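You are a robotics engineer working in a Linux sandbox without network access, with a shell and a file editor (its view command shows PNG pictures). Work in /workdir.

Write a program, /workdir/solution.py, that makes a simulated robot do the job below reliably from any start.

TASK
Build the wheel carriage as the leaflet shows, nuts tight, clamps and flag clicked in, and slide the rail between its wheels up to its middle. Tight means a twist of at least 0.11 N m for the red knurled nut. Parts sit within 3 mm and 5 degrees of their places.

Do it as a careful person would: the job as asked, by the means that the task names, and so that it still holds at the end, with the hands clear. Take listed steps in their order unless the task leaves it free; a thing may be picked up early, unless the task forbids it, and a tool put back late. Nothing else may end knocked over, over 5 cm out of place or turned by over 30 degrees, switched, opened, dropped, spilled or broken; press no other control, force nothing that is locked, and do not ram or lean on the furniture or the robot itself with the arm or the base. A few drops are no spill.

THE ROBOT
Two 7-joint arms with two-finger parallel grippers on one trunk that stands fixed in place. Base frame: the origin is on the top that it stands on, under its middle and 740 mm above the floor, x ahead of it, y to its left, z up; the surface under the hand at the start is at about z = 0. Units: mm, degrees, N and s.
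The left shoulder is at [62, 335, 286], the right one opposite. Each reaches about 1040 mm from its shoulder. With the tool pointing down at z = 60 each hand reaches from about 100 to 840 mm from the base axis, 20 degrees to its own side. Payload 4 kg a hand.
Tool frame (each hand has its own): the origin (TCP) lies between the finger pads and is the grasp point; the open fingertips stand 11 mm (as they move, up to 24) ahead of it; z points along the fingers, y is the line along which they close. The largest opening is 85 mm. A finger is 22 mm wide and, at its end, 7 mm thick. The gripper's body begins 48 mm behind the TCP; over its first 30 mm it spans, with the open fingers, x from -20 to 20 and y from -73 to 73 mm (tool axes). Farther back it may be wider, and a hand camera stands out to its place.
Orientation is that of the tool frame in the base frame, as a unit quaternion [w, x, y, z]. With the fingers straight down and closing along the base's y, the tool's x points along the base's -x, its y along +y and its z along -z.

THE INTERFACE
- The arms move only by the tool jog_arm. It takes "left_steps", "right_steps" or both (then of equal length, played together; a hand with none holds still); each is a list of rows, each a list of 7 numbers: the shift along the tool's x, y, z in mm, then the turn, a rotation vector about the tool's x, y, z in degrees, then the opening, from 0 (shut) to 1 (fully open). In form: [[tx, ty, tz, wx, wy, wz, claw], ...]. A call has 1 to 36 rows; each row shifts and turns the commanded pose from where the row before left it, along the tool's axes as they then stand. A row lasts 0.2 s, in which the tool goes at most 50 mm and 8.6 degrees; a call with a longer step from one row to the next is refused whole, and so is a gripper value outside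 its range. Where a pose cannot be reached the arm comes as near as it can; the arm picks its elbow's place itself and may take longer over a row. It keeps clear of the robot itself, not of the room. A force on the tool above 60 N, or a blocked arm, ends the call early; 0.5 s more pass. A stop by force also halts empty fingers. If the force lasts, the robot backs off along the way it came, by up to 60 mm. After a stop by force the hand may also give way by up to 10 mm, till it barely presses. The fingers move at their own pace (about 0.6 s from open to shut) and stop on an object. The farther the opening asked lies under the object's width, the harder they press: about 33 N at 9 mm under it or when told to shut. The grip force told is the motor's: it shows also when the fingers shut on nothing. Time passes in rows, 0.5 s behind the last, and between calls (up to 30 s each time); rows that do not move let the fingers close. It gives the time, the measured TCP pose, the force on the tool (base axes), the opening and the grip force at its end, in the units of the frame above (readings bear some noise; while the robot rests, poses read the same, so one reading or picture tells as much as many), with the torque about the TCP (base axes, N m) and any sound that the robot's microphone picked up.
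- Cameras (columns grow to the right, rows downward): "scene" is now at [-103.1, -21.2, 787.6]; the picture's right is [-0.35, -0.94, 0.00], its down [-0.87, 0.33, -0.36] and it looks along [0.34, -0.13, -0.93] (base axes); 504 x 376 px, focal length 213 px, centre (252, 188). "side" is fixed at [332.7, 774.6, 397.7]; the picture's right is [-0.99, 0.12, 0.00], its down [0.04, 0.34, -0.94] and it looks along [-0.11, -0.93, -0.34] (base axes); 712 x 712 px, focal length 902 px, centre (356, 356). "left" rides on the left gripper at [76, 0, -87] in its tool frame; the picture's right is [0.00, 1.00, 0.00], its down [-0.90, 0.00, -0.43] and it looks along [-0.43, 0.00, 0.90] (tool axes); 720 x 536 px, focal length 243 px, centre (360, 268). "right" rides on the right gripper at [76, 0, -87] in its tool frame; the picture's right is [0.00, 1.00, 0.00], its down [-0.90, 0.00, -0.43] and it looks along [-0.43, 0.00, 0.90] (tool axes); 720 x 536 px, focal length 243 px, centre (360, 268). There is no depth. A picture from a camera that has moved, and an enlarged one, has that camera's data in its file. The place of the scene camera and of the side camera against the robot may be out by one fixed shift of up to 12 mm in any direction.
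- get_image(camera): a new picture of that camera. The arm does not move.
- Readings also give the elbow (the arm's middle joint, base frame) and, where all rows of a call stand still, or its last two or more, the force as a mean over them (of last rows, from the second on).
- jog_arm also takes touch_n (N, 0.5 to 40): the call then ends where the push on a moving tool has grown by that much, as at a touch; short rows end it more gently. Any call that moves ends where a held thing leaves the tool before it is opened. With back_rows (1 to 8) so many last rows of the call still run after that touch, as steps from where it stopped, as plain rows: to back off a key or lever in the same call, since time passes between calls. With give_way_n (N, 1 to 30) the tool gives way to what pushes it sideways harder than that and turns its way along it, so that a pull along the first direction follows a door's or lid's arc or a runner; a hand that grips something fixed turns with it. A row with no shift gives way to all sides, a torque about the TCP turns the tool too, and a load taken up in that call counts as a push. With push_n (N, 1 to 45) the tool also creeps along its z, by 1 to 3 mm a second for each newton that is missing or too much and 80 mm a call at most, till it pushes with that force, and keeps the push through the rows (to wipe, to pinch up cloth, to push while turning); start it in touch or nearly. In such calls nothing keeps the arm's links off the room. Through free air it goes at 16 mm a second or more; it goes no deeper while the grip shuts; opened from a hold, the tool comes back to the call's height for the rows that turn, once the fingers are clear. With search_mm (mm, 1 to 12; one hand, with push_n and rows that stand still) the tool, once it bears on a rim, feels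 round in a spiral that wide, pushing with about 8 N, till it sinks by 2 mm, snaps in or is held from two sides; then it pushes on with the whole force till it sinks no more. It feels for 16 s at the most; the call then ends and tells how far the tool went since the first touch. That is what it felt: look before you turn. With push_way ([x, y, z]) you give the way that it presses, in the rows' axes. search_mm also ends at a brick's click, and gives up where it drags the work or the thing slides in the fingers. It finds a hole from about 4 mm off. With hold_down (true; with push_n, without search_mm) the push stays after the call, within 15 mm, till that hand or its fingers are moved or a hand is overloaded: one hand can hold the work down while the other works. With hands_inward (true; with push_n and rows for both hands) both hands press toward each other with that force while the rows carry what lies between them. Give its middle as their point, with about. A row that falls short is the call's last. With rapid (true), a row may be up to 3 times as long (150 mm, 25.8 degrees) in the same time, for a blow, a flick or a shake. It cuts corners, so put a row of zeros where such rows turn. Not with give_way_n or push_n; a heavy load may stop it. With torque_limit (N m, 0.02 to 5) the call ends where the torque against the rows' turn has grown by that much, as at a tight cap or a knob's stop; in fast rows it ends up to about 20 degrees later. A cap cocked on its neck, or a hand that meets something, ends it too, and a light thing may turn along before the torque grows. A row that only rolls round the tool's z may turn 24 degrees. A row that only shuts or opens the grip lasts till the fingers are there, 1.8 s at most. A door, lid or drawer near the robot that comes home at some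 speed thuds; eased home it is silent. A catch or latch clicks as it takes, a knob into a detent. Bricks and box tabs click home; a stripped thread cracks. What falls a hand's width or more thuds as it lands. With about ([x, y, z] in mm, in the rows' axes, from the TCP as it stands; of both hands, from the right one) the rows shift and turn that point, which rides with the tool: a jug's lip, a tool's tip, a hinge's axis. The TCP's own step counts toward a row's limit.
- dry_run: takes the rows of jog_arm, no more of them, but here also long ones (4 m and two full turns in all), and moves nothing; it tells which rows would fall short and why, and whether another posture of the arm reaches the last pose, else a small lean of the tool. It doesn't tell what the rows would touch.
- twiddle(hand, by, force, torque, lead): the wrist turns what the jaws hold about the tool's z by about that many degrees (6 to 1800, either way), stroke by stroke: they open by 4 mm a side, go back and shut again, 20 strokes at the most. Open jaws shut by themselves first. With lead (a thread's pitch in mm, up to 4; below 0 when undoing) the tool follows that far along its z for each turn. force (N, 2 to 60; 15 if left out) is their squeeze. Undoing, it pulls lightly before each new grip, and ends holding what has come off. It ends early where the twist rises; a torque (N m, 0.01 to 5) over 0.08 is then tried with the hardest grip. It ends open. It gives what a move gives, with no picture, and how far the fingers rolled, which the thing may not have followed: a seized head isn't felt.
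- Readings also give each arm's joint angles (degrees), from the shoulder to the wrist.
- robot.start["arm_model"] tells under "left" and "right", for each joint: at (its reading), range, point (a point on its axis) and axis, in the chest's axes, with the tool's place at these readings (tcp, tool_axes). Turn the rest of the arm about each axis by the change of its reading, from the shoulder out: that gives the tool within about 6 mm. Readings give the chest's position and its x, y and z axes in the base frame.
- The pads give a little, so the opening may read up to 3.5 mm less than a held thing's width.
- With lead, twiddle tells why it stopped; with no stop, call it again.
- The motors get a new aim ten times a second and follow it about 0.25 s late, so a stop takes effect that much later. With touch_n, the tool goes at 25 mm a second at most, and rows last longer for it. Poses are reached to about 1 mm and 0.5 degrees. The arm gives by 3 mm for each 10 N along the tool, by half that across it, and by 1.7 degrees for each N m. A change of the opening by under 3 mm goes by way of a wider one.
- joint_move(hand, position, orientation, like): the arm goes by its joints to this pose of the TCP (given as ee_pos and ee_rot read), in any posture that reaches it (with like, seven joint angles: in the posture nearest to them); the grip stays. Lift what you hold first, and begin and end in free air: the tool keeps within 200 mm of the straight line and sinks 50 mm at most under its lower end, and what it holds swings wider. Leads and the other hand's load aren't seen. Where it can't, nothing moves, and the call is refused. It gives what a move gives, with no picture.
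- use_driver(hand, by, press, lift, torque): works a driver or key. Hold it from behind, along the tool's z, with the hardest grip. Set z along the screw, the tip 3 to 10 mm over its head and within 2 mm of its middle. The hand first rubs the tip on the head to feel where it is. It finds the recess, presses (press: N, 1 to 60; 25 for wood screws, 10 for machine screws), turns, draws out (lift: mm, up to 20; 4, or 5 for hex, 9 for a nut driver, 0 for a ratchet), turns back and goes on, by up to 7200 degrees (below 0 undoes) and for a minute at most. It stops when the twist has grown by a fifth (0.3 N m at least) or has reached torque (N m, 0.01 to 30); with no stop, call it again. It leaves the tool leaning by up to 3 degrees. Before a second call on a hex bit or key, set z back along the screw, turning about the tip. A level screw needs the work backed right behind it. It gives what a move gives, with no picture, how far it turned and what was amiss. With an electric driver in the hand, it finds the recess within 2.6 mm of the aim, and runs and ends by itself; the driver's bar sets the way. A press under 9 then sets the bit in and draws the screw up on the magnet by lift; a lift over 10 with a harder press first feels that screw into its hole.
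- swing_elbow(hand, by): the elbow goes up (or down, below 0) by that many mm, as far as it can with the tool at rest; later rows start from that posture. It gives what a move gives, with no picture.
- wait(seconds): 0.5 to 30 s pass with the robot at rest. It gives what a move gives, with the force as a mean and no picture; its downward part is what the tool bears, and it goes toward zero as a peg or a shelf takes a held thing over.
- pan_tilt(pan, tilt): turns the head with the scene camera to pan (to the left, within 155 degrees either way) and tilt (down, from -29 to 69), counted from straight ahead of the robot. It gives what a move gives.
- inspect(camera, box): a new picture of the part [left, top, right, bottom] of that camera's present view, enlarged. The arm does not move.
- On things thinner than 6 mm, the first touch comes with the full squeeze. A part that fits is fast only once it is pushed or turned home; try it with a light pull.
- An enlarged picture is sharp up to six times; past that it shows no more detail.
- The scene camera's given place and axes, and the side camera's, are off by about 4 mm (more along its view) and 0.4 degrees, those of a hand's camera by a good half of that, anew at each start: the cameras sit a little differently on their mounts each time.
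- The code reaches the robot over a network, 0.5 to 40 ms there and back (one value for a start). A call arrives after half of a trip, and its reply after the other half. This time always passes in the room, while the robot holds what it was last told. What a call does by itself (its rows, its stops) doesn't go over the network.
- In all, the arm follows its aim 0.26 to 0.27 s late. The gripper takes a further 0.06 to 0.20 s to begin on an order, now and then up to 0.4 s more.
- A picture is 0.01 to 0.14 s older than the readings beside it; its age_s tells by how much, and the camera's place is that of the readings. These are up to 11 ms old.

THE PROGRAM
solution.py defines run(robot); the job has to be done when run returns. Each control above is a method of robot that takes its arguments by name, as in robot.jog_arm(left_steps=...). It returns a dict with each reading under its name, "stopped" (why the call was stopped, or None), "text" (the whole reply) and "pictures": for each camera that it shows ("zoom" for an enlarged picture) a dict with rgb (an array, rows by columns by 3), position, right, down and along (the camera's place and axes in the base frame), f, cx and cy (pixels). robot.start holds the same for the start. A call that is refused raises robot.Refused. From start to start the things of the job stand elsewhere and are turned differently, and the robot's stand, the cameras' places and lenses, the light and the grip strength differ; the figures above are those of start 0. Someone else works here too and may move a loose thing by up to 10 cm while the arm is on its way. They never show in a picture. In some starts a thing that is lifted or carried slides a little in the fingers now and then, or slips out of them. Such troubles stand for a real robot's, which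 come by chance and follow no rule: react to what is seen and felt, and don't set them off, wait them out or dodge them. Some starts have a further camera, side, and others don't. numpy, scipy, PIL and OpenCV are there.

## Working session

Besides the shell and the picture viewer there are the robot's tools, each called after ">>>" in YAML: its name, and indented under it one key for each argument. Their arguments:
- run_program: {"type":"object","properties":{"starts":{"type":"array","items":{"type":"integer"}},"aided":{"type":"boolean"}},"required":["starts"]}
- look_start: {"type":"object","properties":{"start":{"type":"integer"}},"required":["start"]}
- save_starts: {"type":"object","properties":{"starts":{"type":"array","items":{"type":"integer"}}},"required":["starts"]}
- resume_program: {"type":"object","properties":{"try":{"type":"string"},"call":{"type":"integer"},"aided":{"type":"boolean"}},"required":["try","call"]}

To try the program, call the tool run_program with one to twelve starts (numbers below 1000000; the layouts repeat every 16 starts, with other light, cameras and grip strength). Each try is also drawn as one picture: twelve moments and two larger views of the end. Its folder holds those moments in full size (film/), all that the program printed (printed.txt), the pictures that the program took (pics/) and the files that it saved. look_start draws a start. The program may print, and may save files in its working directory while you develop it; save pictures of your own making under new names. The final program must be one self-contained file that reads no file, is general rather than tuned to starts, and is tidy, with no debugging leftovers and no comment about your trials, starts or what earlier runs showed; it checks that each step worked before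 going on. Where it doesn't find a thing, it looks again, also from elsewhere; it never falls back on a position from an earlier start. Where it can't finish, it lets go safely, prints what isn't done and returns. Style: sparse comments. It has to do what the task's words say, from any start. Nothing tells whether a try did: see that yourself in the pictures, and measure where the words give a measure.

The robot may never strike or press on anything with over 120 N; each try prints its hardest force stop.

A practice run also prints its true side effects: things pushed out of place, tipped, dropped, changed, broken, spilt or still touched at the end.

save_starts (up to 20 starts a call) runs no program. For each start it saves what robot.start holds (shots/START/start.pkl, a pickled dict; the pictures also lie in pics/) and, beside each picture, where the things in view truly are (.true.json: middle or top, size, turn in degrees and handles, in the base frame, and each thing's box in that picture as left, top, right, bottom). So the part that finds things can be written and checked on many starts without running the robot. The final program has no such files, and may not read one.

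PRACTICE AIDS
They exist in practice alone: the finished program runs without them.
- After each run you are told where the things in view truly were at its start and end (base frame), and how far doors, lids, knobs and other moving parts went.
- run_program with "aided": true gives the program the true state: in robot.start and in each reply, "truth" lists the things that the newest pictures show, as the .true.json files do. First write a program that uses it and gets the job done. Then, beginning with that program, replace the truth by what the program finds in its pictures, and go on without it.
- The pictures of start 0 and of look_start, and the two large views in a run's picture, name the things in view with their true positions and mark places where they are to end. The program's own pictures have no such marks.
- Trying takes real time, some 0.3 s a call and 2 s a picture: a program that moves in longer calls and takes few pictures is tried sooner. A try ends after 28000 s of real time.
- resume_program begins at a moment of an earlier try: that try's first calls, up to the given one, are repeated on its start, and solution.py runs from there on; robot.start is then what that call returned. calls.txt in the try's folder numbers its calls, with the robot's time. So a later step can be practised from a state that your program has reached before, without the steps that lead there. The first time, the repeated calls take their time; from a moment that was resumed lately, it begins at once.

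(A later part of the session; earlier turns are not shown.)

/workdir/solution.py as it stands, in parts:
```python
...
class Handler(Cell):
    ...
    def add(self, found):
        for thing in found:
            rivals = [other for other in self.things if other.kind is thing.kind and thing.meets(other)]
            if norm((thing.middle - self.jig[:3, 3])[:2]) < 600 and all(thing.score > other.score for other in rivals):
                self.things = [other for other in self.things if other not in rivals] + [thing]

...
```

View /workdir/seq043_events.png

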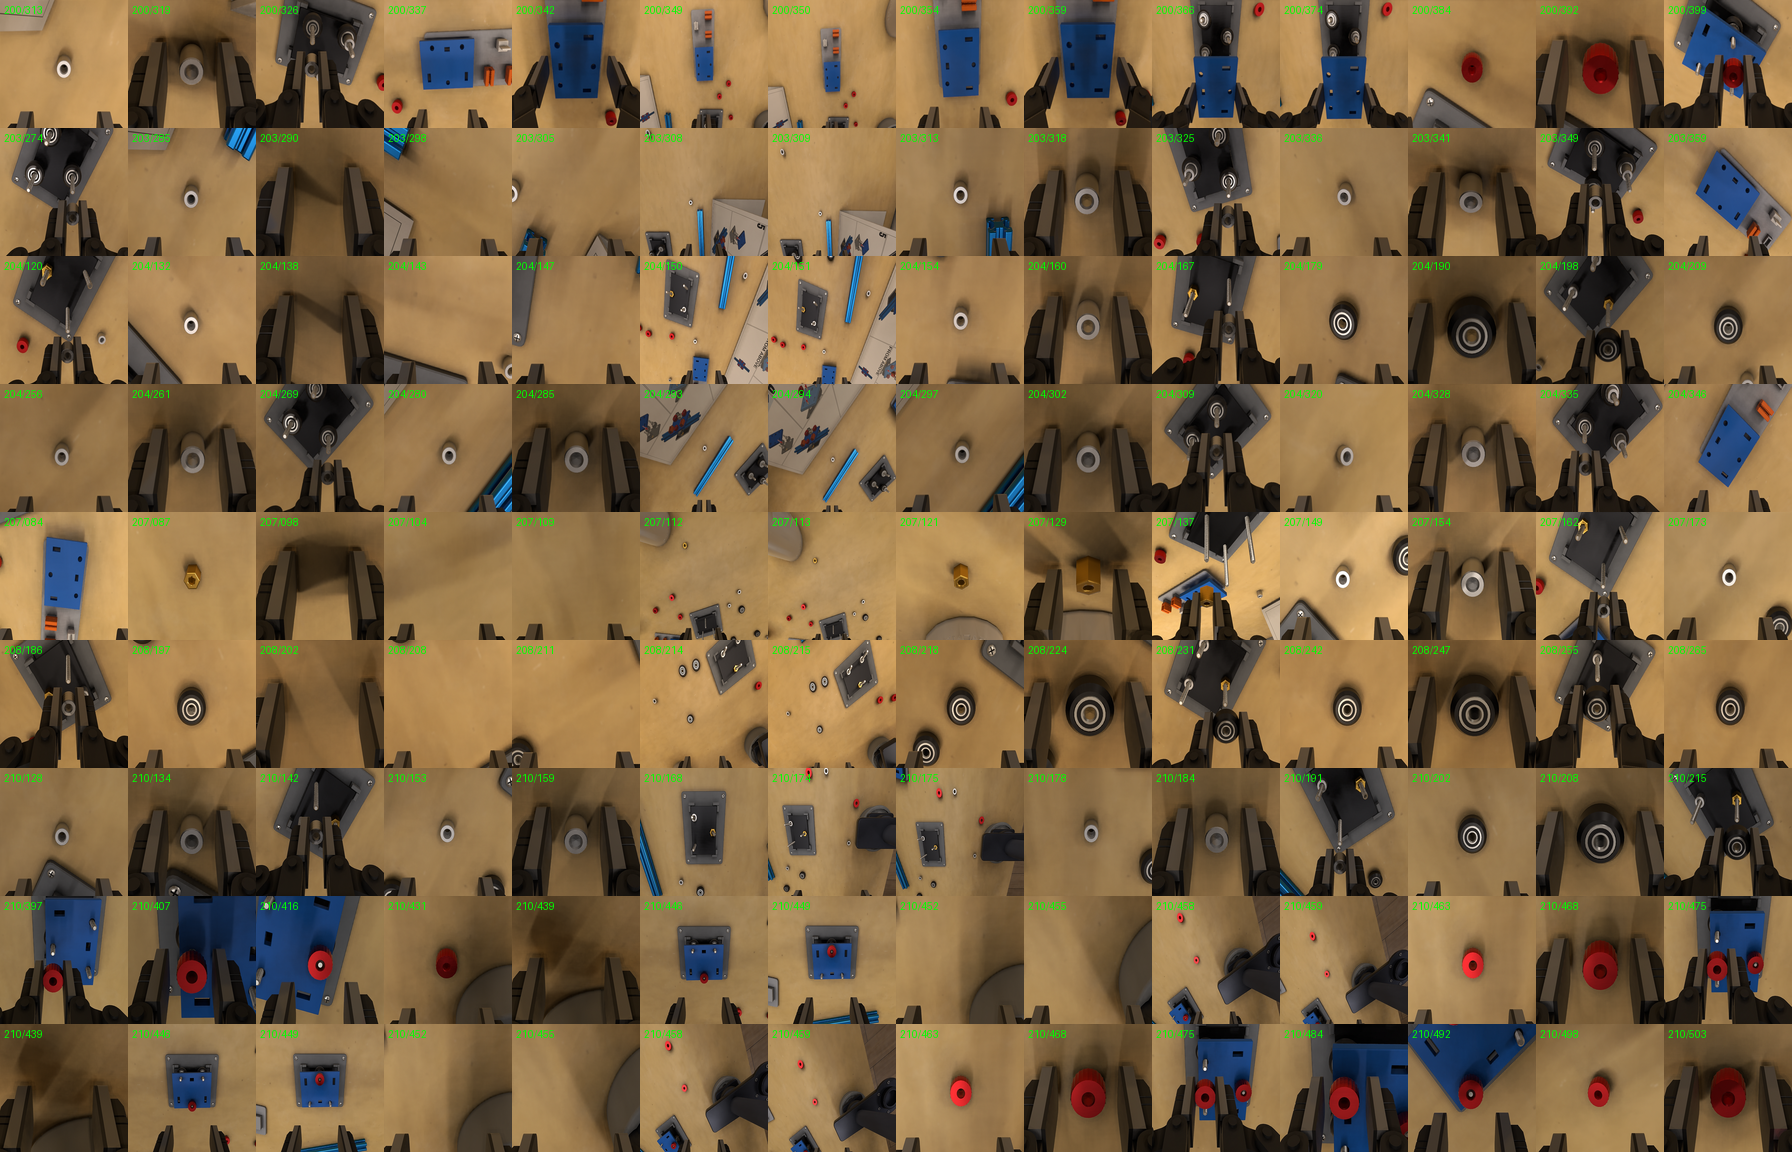

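View /workdir/seq043_ends.png

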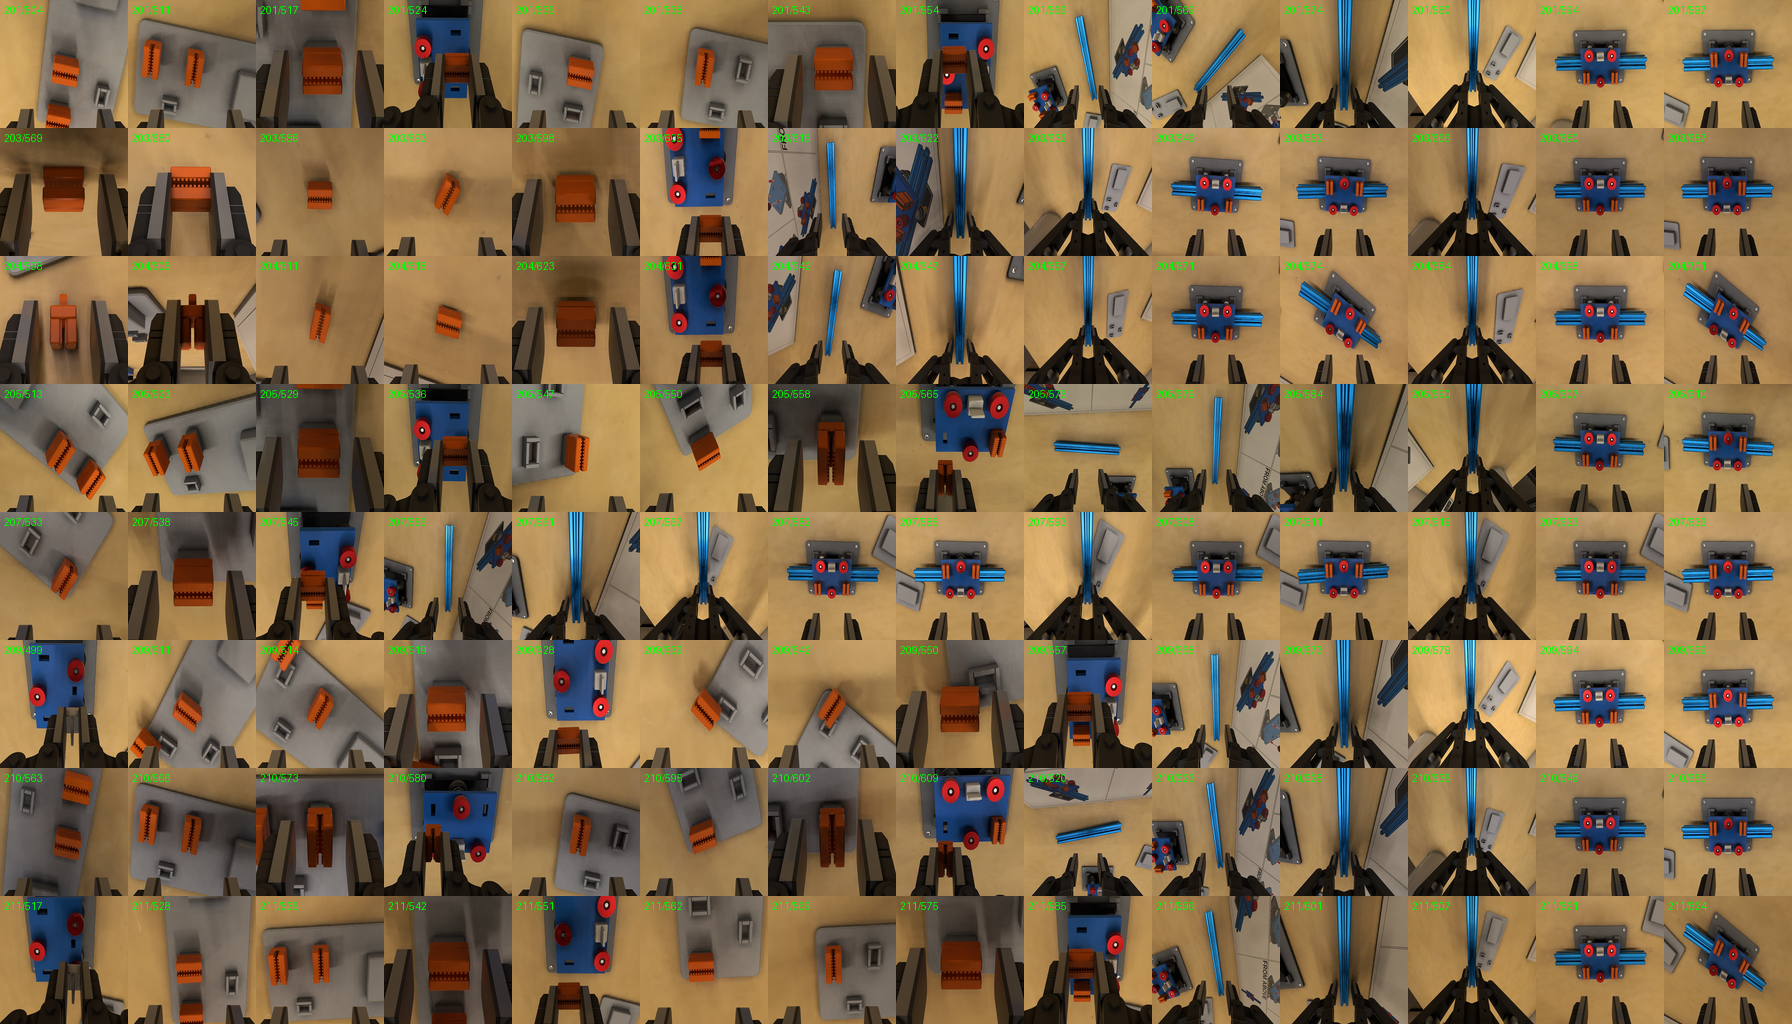

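```bash
cd /workdir && python - <<'E'
import ast,re,collections
src=open('solution.py').read(); t=ast.parse(src)
names=collections.Counter(re.findall(r'[A-Za-z_]\w*',src))
defs=set()
for n in ast.walk(t):
    if isinstance(n,(ast.FunctionDef,ast.ClassDef)): defs.add(n.name)
    if isinstance(n,ast.Name) and isinstance(n.ctx,ast.Store): defs.add(n.id)
    if isinstance(n,ast.Attribute) and isinstance(n.ctx,ast.Store): defs.add(n.attr)
    if isinstance(n,ast.alias): defs.add((n.asname or n.name).split('.')[0])
print('used once:',[d for d in defs if names[d]==1])
loads={n.attr for n in ast.walk(t) if isinstance(n,ast.Attribute) and isinstance(n.ctx,ast.Load)}
print('attrs never read:',{n.attr for n in ast.walk(t) if isinstance(n,ast.Attribute) and isinstance(n.ctx,ast.Store)}-loads)
for f in ast.walk(t):
    if isinstance(f,ast.FunctionDef):
        ld={n.id for n in ast.walk(f) if isinstance(n,ast.Name) and isinstance(n.ctx,ast.Load)}
        st={n.id for n in ast.walk(f) if isinstance(n,ast.Name) and isinstance(n.ctx,ast.Store)}|{a.arg for a in f.args.args}
        if u:=st-ld-{'_','self'}: print(f.name,u)
print('longest line',max(map(len,src.splitlines())))
E
grep -n "#" solution.py; sed -n 1,20p solution.py
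```

```text
used once: ['__doc__']
attrs never read: {'__doc__'}
pale {'light'}
blue {'light'}
longest line 152
21:# ---------------------------------------------------------------- geometry
120:# ---------------------------------------------------------------- pictures
338:# ---------------------------------------------------------------- arms
586:# ---------------------------------------------------------------- the room
679:# ---------------------------------------------------------------- the parts
929:# ---------------------------------------------------------------- getting about
1182:# ---------------------------------------------------------------- finding and holding parts
1597:# ---------------------------------------------------------------- the job
"""Builds the wheel carriage shown on the leaflet and slides the rail in.

Poses are 4x4 matrices in the base frame. Lengths are in mm, angles in degrees.
"""
import collections
import contextlib
import functools
import itertools

import cv2
import numpy as np
from scipy.ndimage import gaussian_filter1d, map_coordinates
from scipy.optimize import least_squares
from scipy.spatial.transform import Rotation


class Trouble(Exception):
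    """A step went wrong; it may be tried again."""
```

```bash
cd /workdir && cat dev/p5_cell.py
```

```text
# ---------------------------------------------------------------- getting about

Option = collections.namedtuple("Option", "price arm poses opening part hold grip", defaults=[None] * 4)


def bolt_shapes(lows):
    return [lathe((2.55, low), (2.55, BOLT_TIP - 1), (1.55, BOLT_TIP), corners=16, centre=b)
            for b, low in zip(BOLTS, lows) if low < BOLT_TIP]


def shortage(have, want):
    return np.maximum(want - have, 0) / want


class Cell:
    """The two arms, what stands round them, and how they get about. One arm works while the other is parked."""

    def __init__(self, robot):
        self.robot = robot
        self.arms = [Arm(robot, "right"), Arm(robot, "left")]
        self.trunk, self.furniture = trunk(self.arms), []
        self.things, self.held = [], None
        self.wanted = {kind: kind.count for kind in KINDS}
        self.jig, self.fixtures = None, []
        self.built, self.tops, self.carriage_height = [], [16.0] * 3, 68

    def known(self, only=None):
        """The loose parts: the likeliest of those seen. Where two kinds claim a spot, the plainer one has it."""
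        chosen = []
        for thing in sorted(self.things, key=lambda thing: (not thing.examined, KINDS.index(thing.kind), -thing.score)):
            if sum(other.kind is thing.kind for other in chosen) < self.wanted[thing.kind] and not any(map(thing.meets, chosen)):
                chosen.append(thing)
        return [thing for thing in chosen if only in (None, thing.kind)]

    def mounted(self):
        """The parts that are built in; built has them in the carriage's frame."""
        return [Thing(thing.kind, self.arm.carriage @ thing.pose) for thing in self.built]

    def at_jig(self, point, reach):
        return Solid(self.jig, 124, 100, 300).gap(np.r_[point[:2], 150]) < reach

    def surroundings(self, but=None):
        loose = [thing.solid for thing in self.known() if thing is not but and thing is not self.held]
        return [*self.trunk, *self.furniture, *self.fixtures, Solid(self.jig, 124, 100, 5.5), *loose]

    def solids(self, but=None):
        """Everything that stands in the way, with the carriage as one block."""
        return [*self.surroundings(but), Solid(self.jig, 92, 70, self.carriage_height)]

    def carriage_solids(self, thing, bolt=None):
        """The same with the carriage in detail, but for the bolt that the fingers straddle."""
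        C = self.arm.carriage
        guides = [Solid(C @ shift(a * u, b * v), length, width, 20) for a in (1, -1) for b in (1, -1)
                  for u, v, length, width in ((43, 26, 5, 18), (36.5, 32, 12, 5))]
        bolts = [post(C @ shift(*b), 2.6, BOLT_TIP) for k, b in enumerate(BOLTS) if k != bolt]
        return [*self.surroundings(thing), Solid(C, 80, 58, 16), *guides, *bolts, *(other.solid for other in self.mounted())]

    def shape(self, arm):
        hand = hand_shape(round(max(arm.opening, arm.width)))
        if self.held is None or arm is not self.arm:
            return hand
        points = moved(inv(self.held.hold), self.held.kind.skin)
        return np.vstack([hand, np.c_[points, np.zeros(len(points))]])

    def routes(self, arm, goal, least):
        """Ways to a pose on which the hand stays clear, the lowest first."""
        start, solids, shape = arm.aim, self.solids(), self.shape(arm)
        wanted = min(15, gaps(solids, [start, goal], shape).min() - 3)
        for via in ([], [self.jig[:3, 3]]):
            for height in [h for h in (0, 115, 150, 200, 260, 340, 400) if h >= least]:
                a, b = (arm.within_reach(raised(T, height - T[2, 3])) if height > T[2, 3] else T for T in (start, goal))
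                middle = [arm.within_reach(downward([*p[:2], max(height, 150)], bearing(p - arm.shoulder))) for p in via]
                poses = arm.steps(start, a, 30) + [a] if a is not start else []
                for p, q in itertools.pairwise([a, *middle, b]):
                    poses += arm.sweep(p, q)
                poses += [b] + arm.steps(b, goal, 30) if b is not goal else []
                halves = [arm.steps(p, q, 20)[0] for p, q in itertools.pairwise([start, *poses])]
                if gaps(solids, poses + halves, shape).min() >= wanted:
                    yield poses

    def elbow_room(self, arm, joints):
        return gaps(self.furniture, [shift()], arm.links(joints))[0]

    def first_leg(self, arm, poses):
        """The part of a way that can be gone before the elbow has to be lifted. None if lifting would not do."""
        def fine(joints):
            return arm.leeway(joints) > 2 and self.elbow_room(arm, joints) >= room and abs(joints[2]) < twist

        room, twist = min(25, self.elbow_room(arm, arm.joints) - 3), max(50, abs(arm.joints[2]) + 10)
        joints, lifts = arm.joints, []
        for k, (last, T) in enumerate(itertools.pairwise([arm.aim, *poses])):
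            joints = arm.track(joints, T)
            if not fine(joints):
                joints = arm.track(arm.posture(last)[0], T)
                lifts.append(k)
                if not fine(joints) or len(lifts) > 3:
                    return None
        return poses[:max(lifts[0] - 3, 0)] if lifts else poses

    def right_elbow(self, arm, swing=True):
        """Brings the elbow up: by a move of the joints at a height where there is room for it, else by a swing."""
        solids, shape = self.solids(), self.shape(arm)
        for height in (190, 280, 400):
            top = arm.within_reach(raised(arm.aim, max(height - arm.aim[2, 3], 0)))
            rise = arm.steps(arm.aim, top, 30)
            line = np.linspace(functools.reduce(arm.track, rise, arm.joints), arm.posture(top)[0], 12)
            if (arm.leeway(line[0]) > 0 and gaps(solids, rise, shape).min() > min(10, gaps(solids, [arm.aim], shape)[0] - 3)
                    and gaps(solids, [arm.chain(joints)[2] for joints in line], shape).min() > 25
                    and min(self.elbow_room(arm, joints) for joints in line) > min(15, self.elbow_room(arm, arm.joints) - 3)
                    and not arm.follow(rise) and arm.jump(top)):
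                return
        if swing:
            arm.swing_elbow()

    def go(self, goal, then=(), arm=None):
        """Takes an arm to a pose from which it can go on through the poses then. False if there is no way."""
        arm, heights = arm or self.arm, [0, 150, 260]
        if abs(arm.joints[2]) > 35:
            self.right_elbow(arm)
        for _ in range(6):
            ways = (poses[:-1] + arm.steps([arm.aim, *poses][-2], goal, 12, 4) for poses in self.routes(arm, goal, heights[0]))
            way, leg = next(((way, leg) for way in ways if (leg := self.first_leg(arm, way)) is not None), (None, None))
            if way is None:
                return False
            if leg and not arm.can_follow(leg):
                del heights[0]
                if not heights:
                    return False
                continue
            arm.parked = False
            if leg and (stopped := arm.follow(leg, 1)):
                raise Trouble(f"the {arm.side} arm was stopped on its way: {stopped}")
            if leg is way:
                arm.settle(1.5)
                return not then or arm.can_follow(list(then))
            self.right_elbow(arm)
        return False

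    def unfold(self, arm):
        """An arm that stands bent the other way round is brought into the usual posture."""
        if arm.joints[1] < 0 and abs(wrap(arm.joints[0] - arm.posture(arm.pose)[0][0])) > 90:
            arm.line(raised(arm.aim, 400 - arm.aim[2, 3]))
            self.right_elbow(arm)

    def park(self, arm):
        if arm.parked:
            return
        spots = [downward([*(arm.shoulder + 230 * heading(a))[:2], 400], a) for a in arm.sign * np.array([80, 55, 30, 0, -25, -45, -60])]
        room = gaps(self.furniture, spots, hand_shape(85))
        if not any(self.go(spots[k], arm=arm) for k in np.argsort(-room, kind="stable") if room[k] > 15):
            raise Trouble(f"the {arm.side} arm finds no way to its rest")
        if abs(arm.joints[2]) > 12:
            self.right_elbow(arm, swing=False)
        arm.parked, arm.rest = True, arm.aim[:3, 3]

    def use(self, arm):
        if arm is not self.arm:
            self.park(self.arm)
            self.arm = arm

    def usable(self):
        return [self.arm] if self.held else [arm for arm in self.arms if arm.carriage is not None]

    def effort(self, arm, poses, change=2.5):
        """A price for working through these poses, or None if the arm cannot."""
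        margin = min(arm.posture(T)[1] for T in poses)
        if margin < 0:
            return None
        turning = abs(wrap(bearing(poses[0][:2, 0]) - bearing(arm.aim[:2, 0])))
        other = self.arms[arm is self.arms[0]]
        apart = min(norm((arm.reach(T) + arm.shoulder - other.rest)[:2]) for T in poses)
        return 2 * shortage(margin, 25) + 12 * shortage(apart, 170) + (turning / 400 if arm is self.arm else change)

    def take_best(self, options):
        """Goes to the first pose of the cheapest option that is within reach."""
        for _ in range(10):
            if not options:
                break
            best = min(options, key=lambda option: option.price)
            self.use(best.arm)
            best.arm.opening = best.opening or best.arm.opening
            if self.go(best.poses[0], best.poses[1:]):
                return best

            def likeness(other):
                return (other.arm is best.arm) * (0.3 + 3 * np.exp(-norm(rotvec(inv(other.poses[0]) @ best.poses[0])) / 25))

            options = [other._replace(price=other.price + likeness(other)) for other in options if other is not best]
        return None

    def view_from(self, point, distance, yaw=None, aside=40.0, arms=None):
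        """Brings a hand camera to bear on a point, from the side of yaw if that can be."""
        options = []
        for arm in arms or self.usable():
            outward = bearing(point - arm.shoulder)
            poses = [(abs(swing) / 25 + (0 if yaw is None else abs(wrap(a - yaw)) / 25),
                      shift(*point) @ turn(*swing * heading(outward + 90)) @ downward([0, 0, 0], a) @ shift(-aside, 0, -distance))
                     for a in (yaw or 0) + np.arange(0, 360, 30) for swing in (0, -12, 12, -25, 25, -38)]
            poses = [(price + effort, T) for price, T in poses if (effort := self.effort(arm, [T])) is not None]
            if poses:
                room = gaps(self.solids(), [T for _, T in poses], self.shape(arm))
                options += [Option(price + 3 * shortage(gap, 25), arm, [T]) for (price, T), gap in zip(poses, room) if gap > 5]
        return self.take_best(options) is not None

    def find_workplace(self):
        picture = self.robot.start["pictures"]["scene"]
        for pan in (-25, 25, 0, None):
            view = View(picture)
            self.jig = find_jig(view, np.array([400, 0]), (340, 600), 4)
            self.furniture = None if self.jig is None else find_furniture(view, self.jig)
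            if self.furniture:
                return
            if pan is not None:
                for arm in self.arms:
                    arm.follow(arm.sweep(arm.aim, arm.within_reach(at(arm.aim, [*(arm.aim[:2, 3] + arm.shoulder[:2]) / 2, 480]))))
                self.robot.pan_tilt(pan=pan, tilt=65)
                picture = self.robot.get_image(camera="scene")["pictures"]["scene"]
        raise Trouble("the jig and the leaflet are not to be seen")

    def calibrate(self, arm):
        """Finds the jig and how the arm's camera sits, from pictures taken round the jig."""
        views, outward = [], bearing(self.jig[:3, 3] - arm.shoulder)
        for yaw, distance, aside in ((110, 135, 60), (35, 110, 15), (-35, 135, 60), (-110, 110, 15)):
            if self.view_from(self.jig[:3, 3] + 20 * UP, distance, outward + arm.sign * -yaw, aside, [arm]):
                views.append(arm.look(self.jig[:3, 3] + 15 * UP, 200))
                if len(views) == 1:
                    seen = find_jig(views[0], self.jig[:2, 3], (110, 110), 1.5)
                    self.jig = self.jig if seen is None else seen
        if len(views) < 3:
            return False

        def adjust(x):
            for view in views:
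                view.correct(x[3:])

        def best_fit(shape, starts, reaches):
            return max((fit_edges(views, shape, lambda x: level(x[0], x[1], 0, x[2]), x, reaches,
                                  lambda x: np.r_[x[3:6] / 5, x[6:] / 0.6], adjust=adjust) for x in starts), key=lambda fit: fit[1])

        base, bolts = ([JIG_BASE], "grey"), (bolt_shapes([16] * 3), "light")
        x, _ = best_fit([base], [np.r_[(self.jig[:3, 3] + aside)[:2], bearing(self.jig[:2, 0]), np.zeros(6)]
                                 for aside in (np.zeros(3), *disc(5, 0, 4))], (8, 5, 2.5, 1))
        x, share = best_fit([base, bolts], [x, x + 180 * np.eye(9)[2]], (2.5, 1.5, 1, 0.5))
        if share < 0.5:
            return False
        arm.camera_error = x[3:]
        arm.bench = bench_tint(tints(views[0].rgb))
        arm.carriage = arm.home = level(x[0], x[1], 0, x[2])
        self.jig = level(x[0], x[1], 0, wrap(x[2] + 90, 180) - 90)
        return True
```

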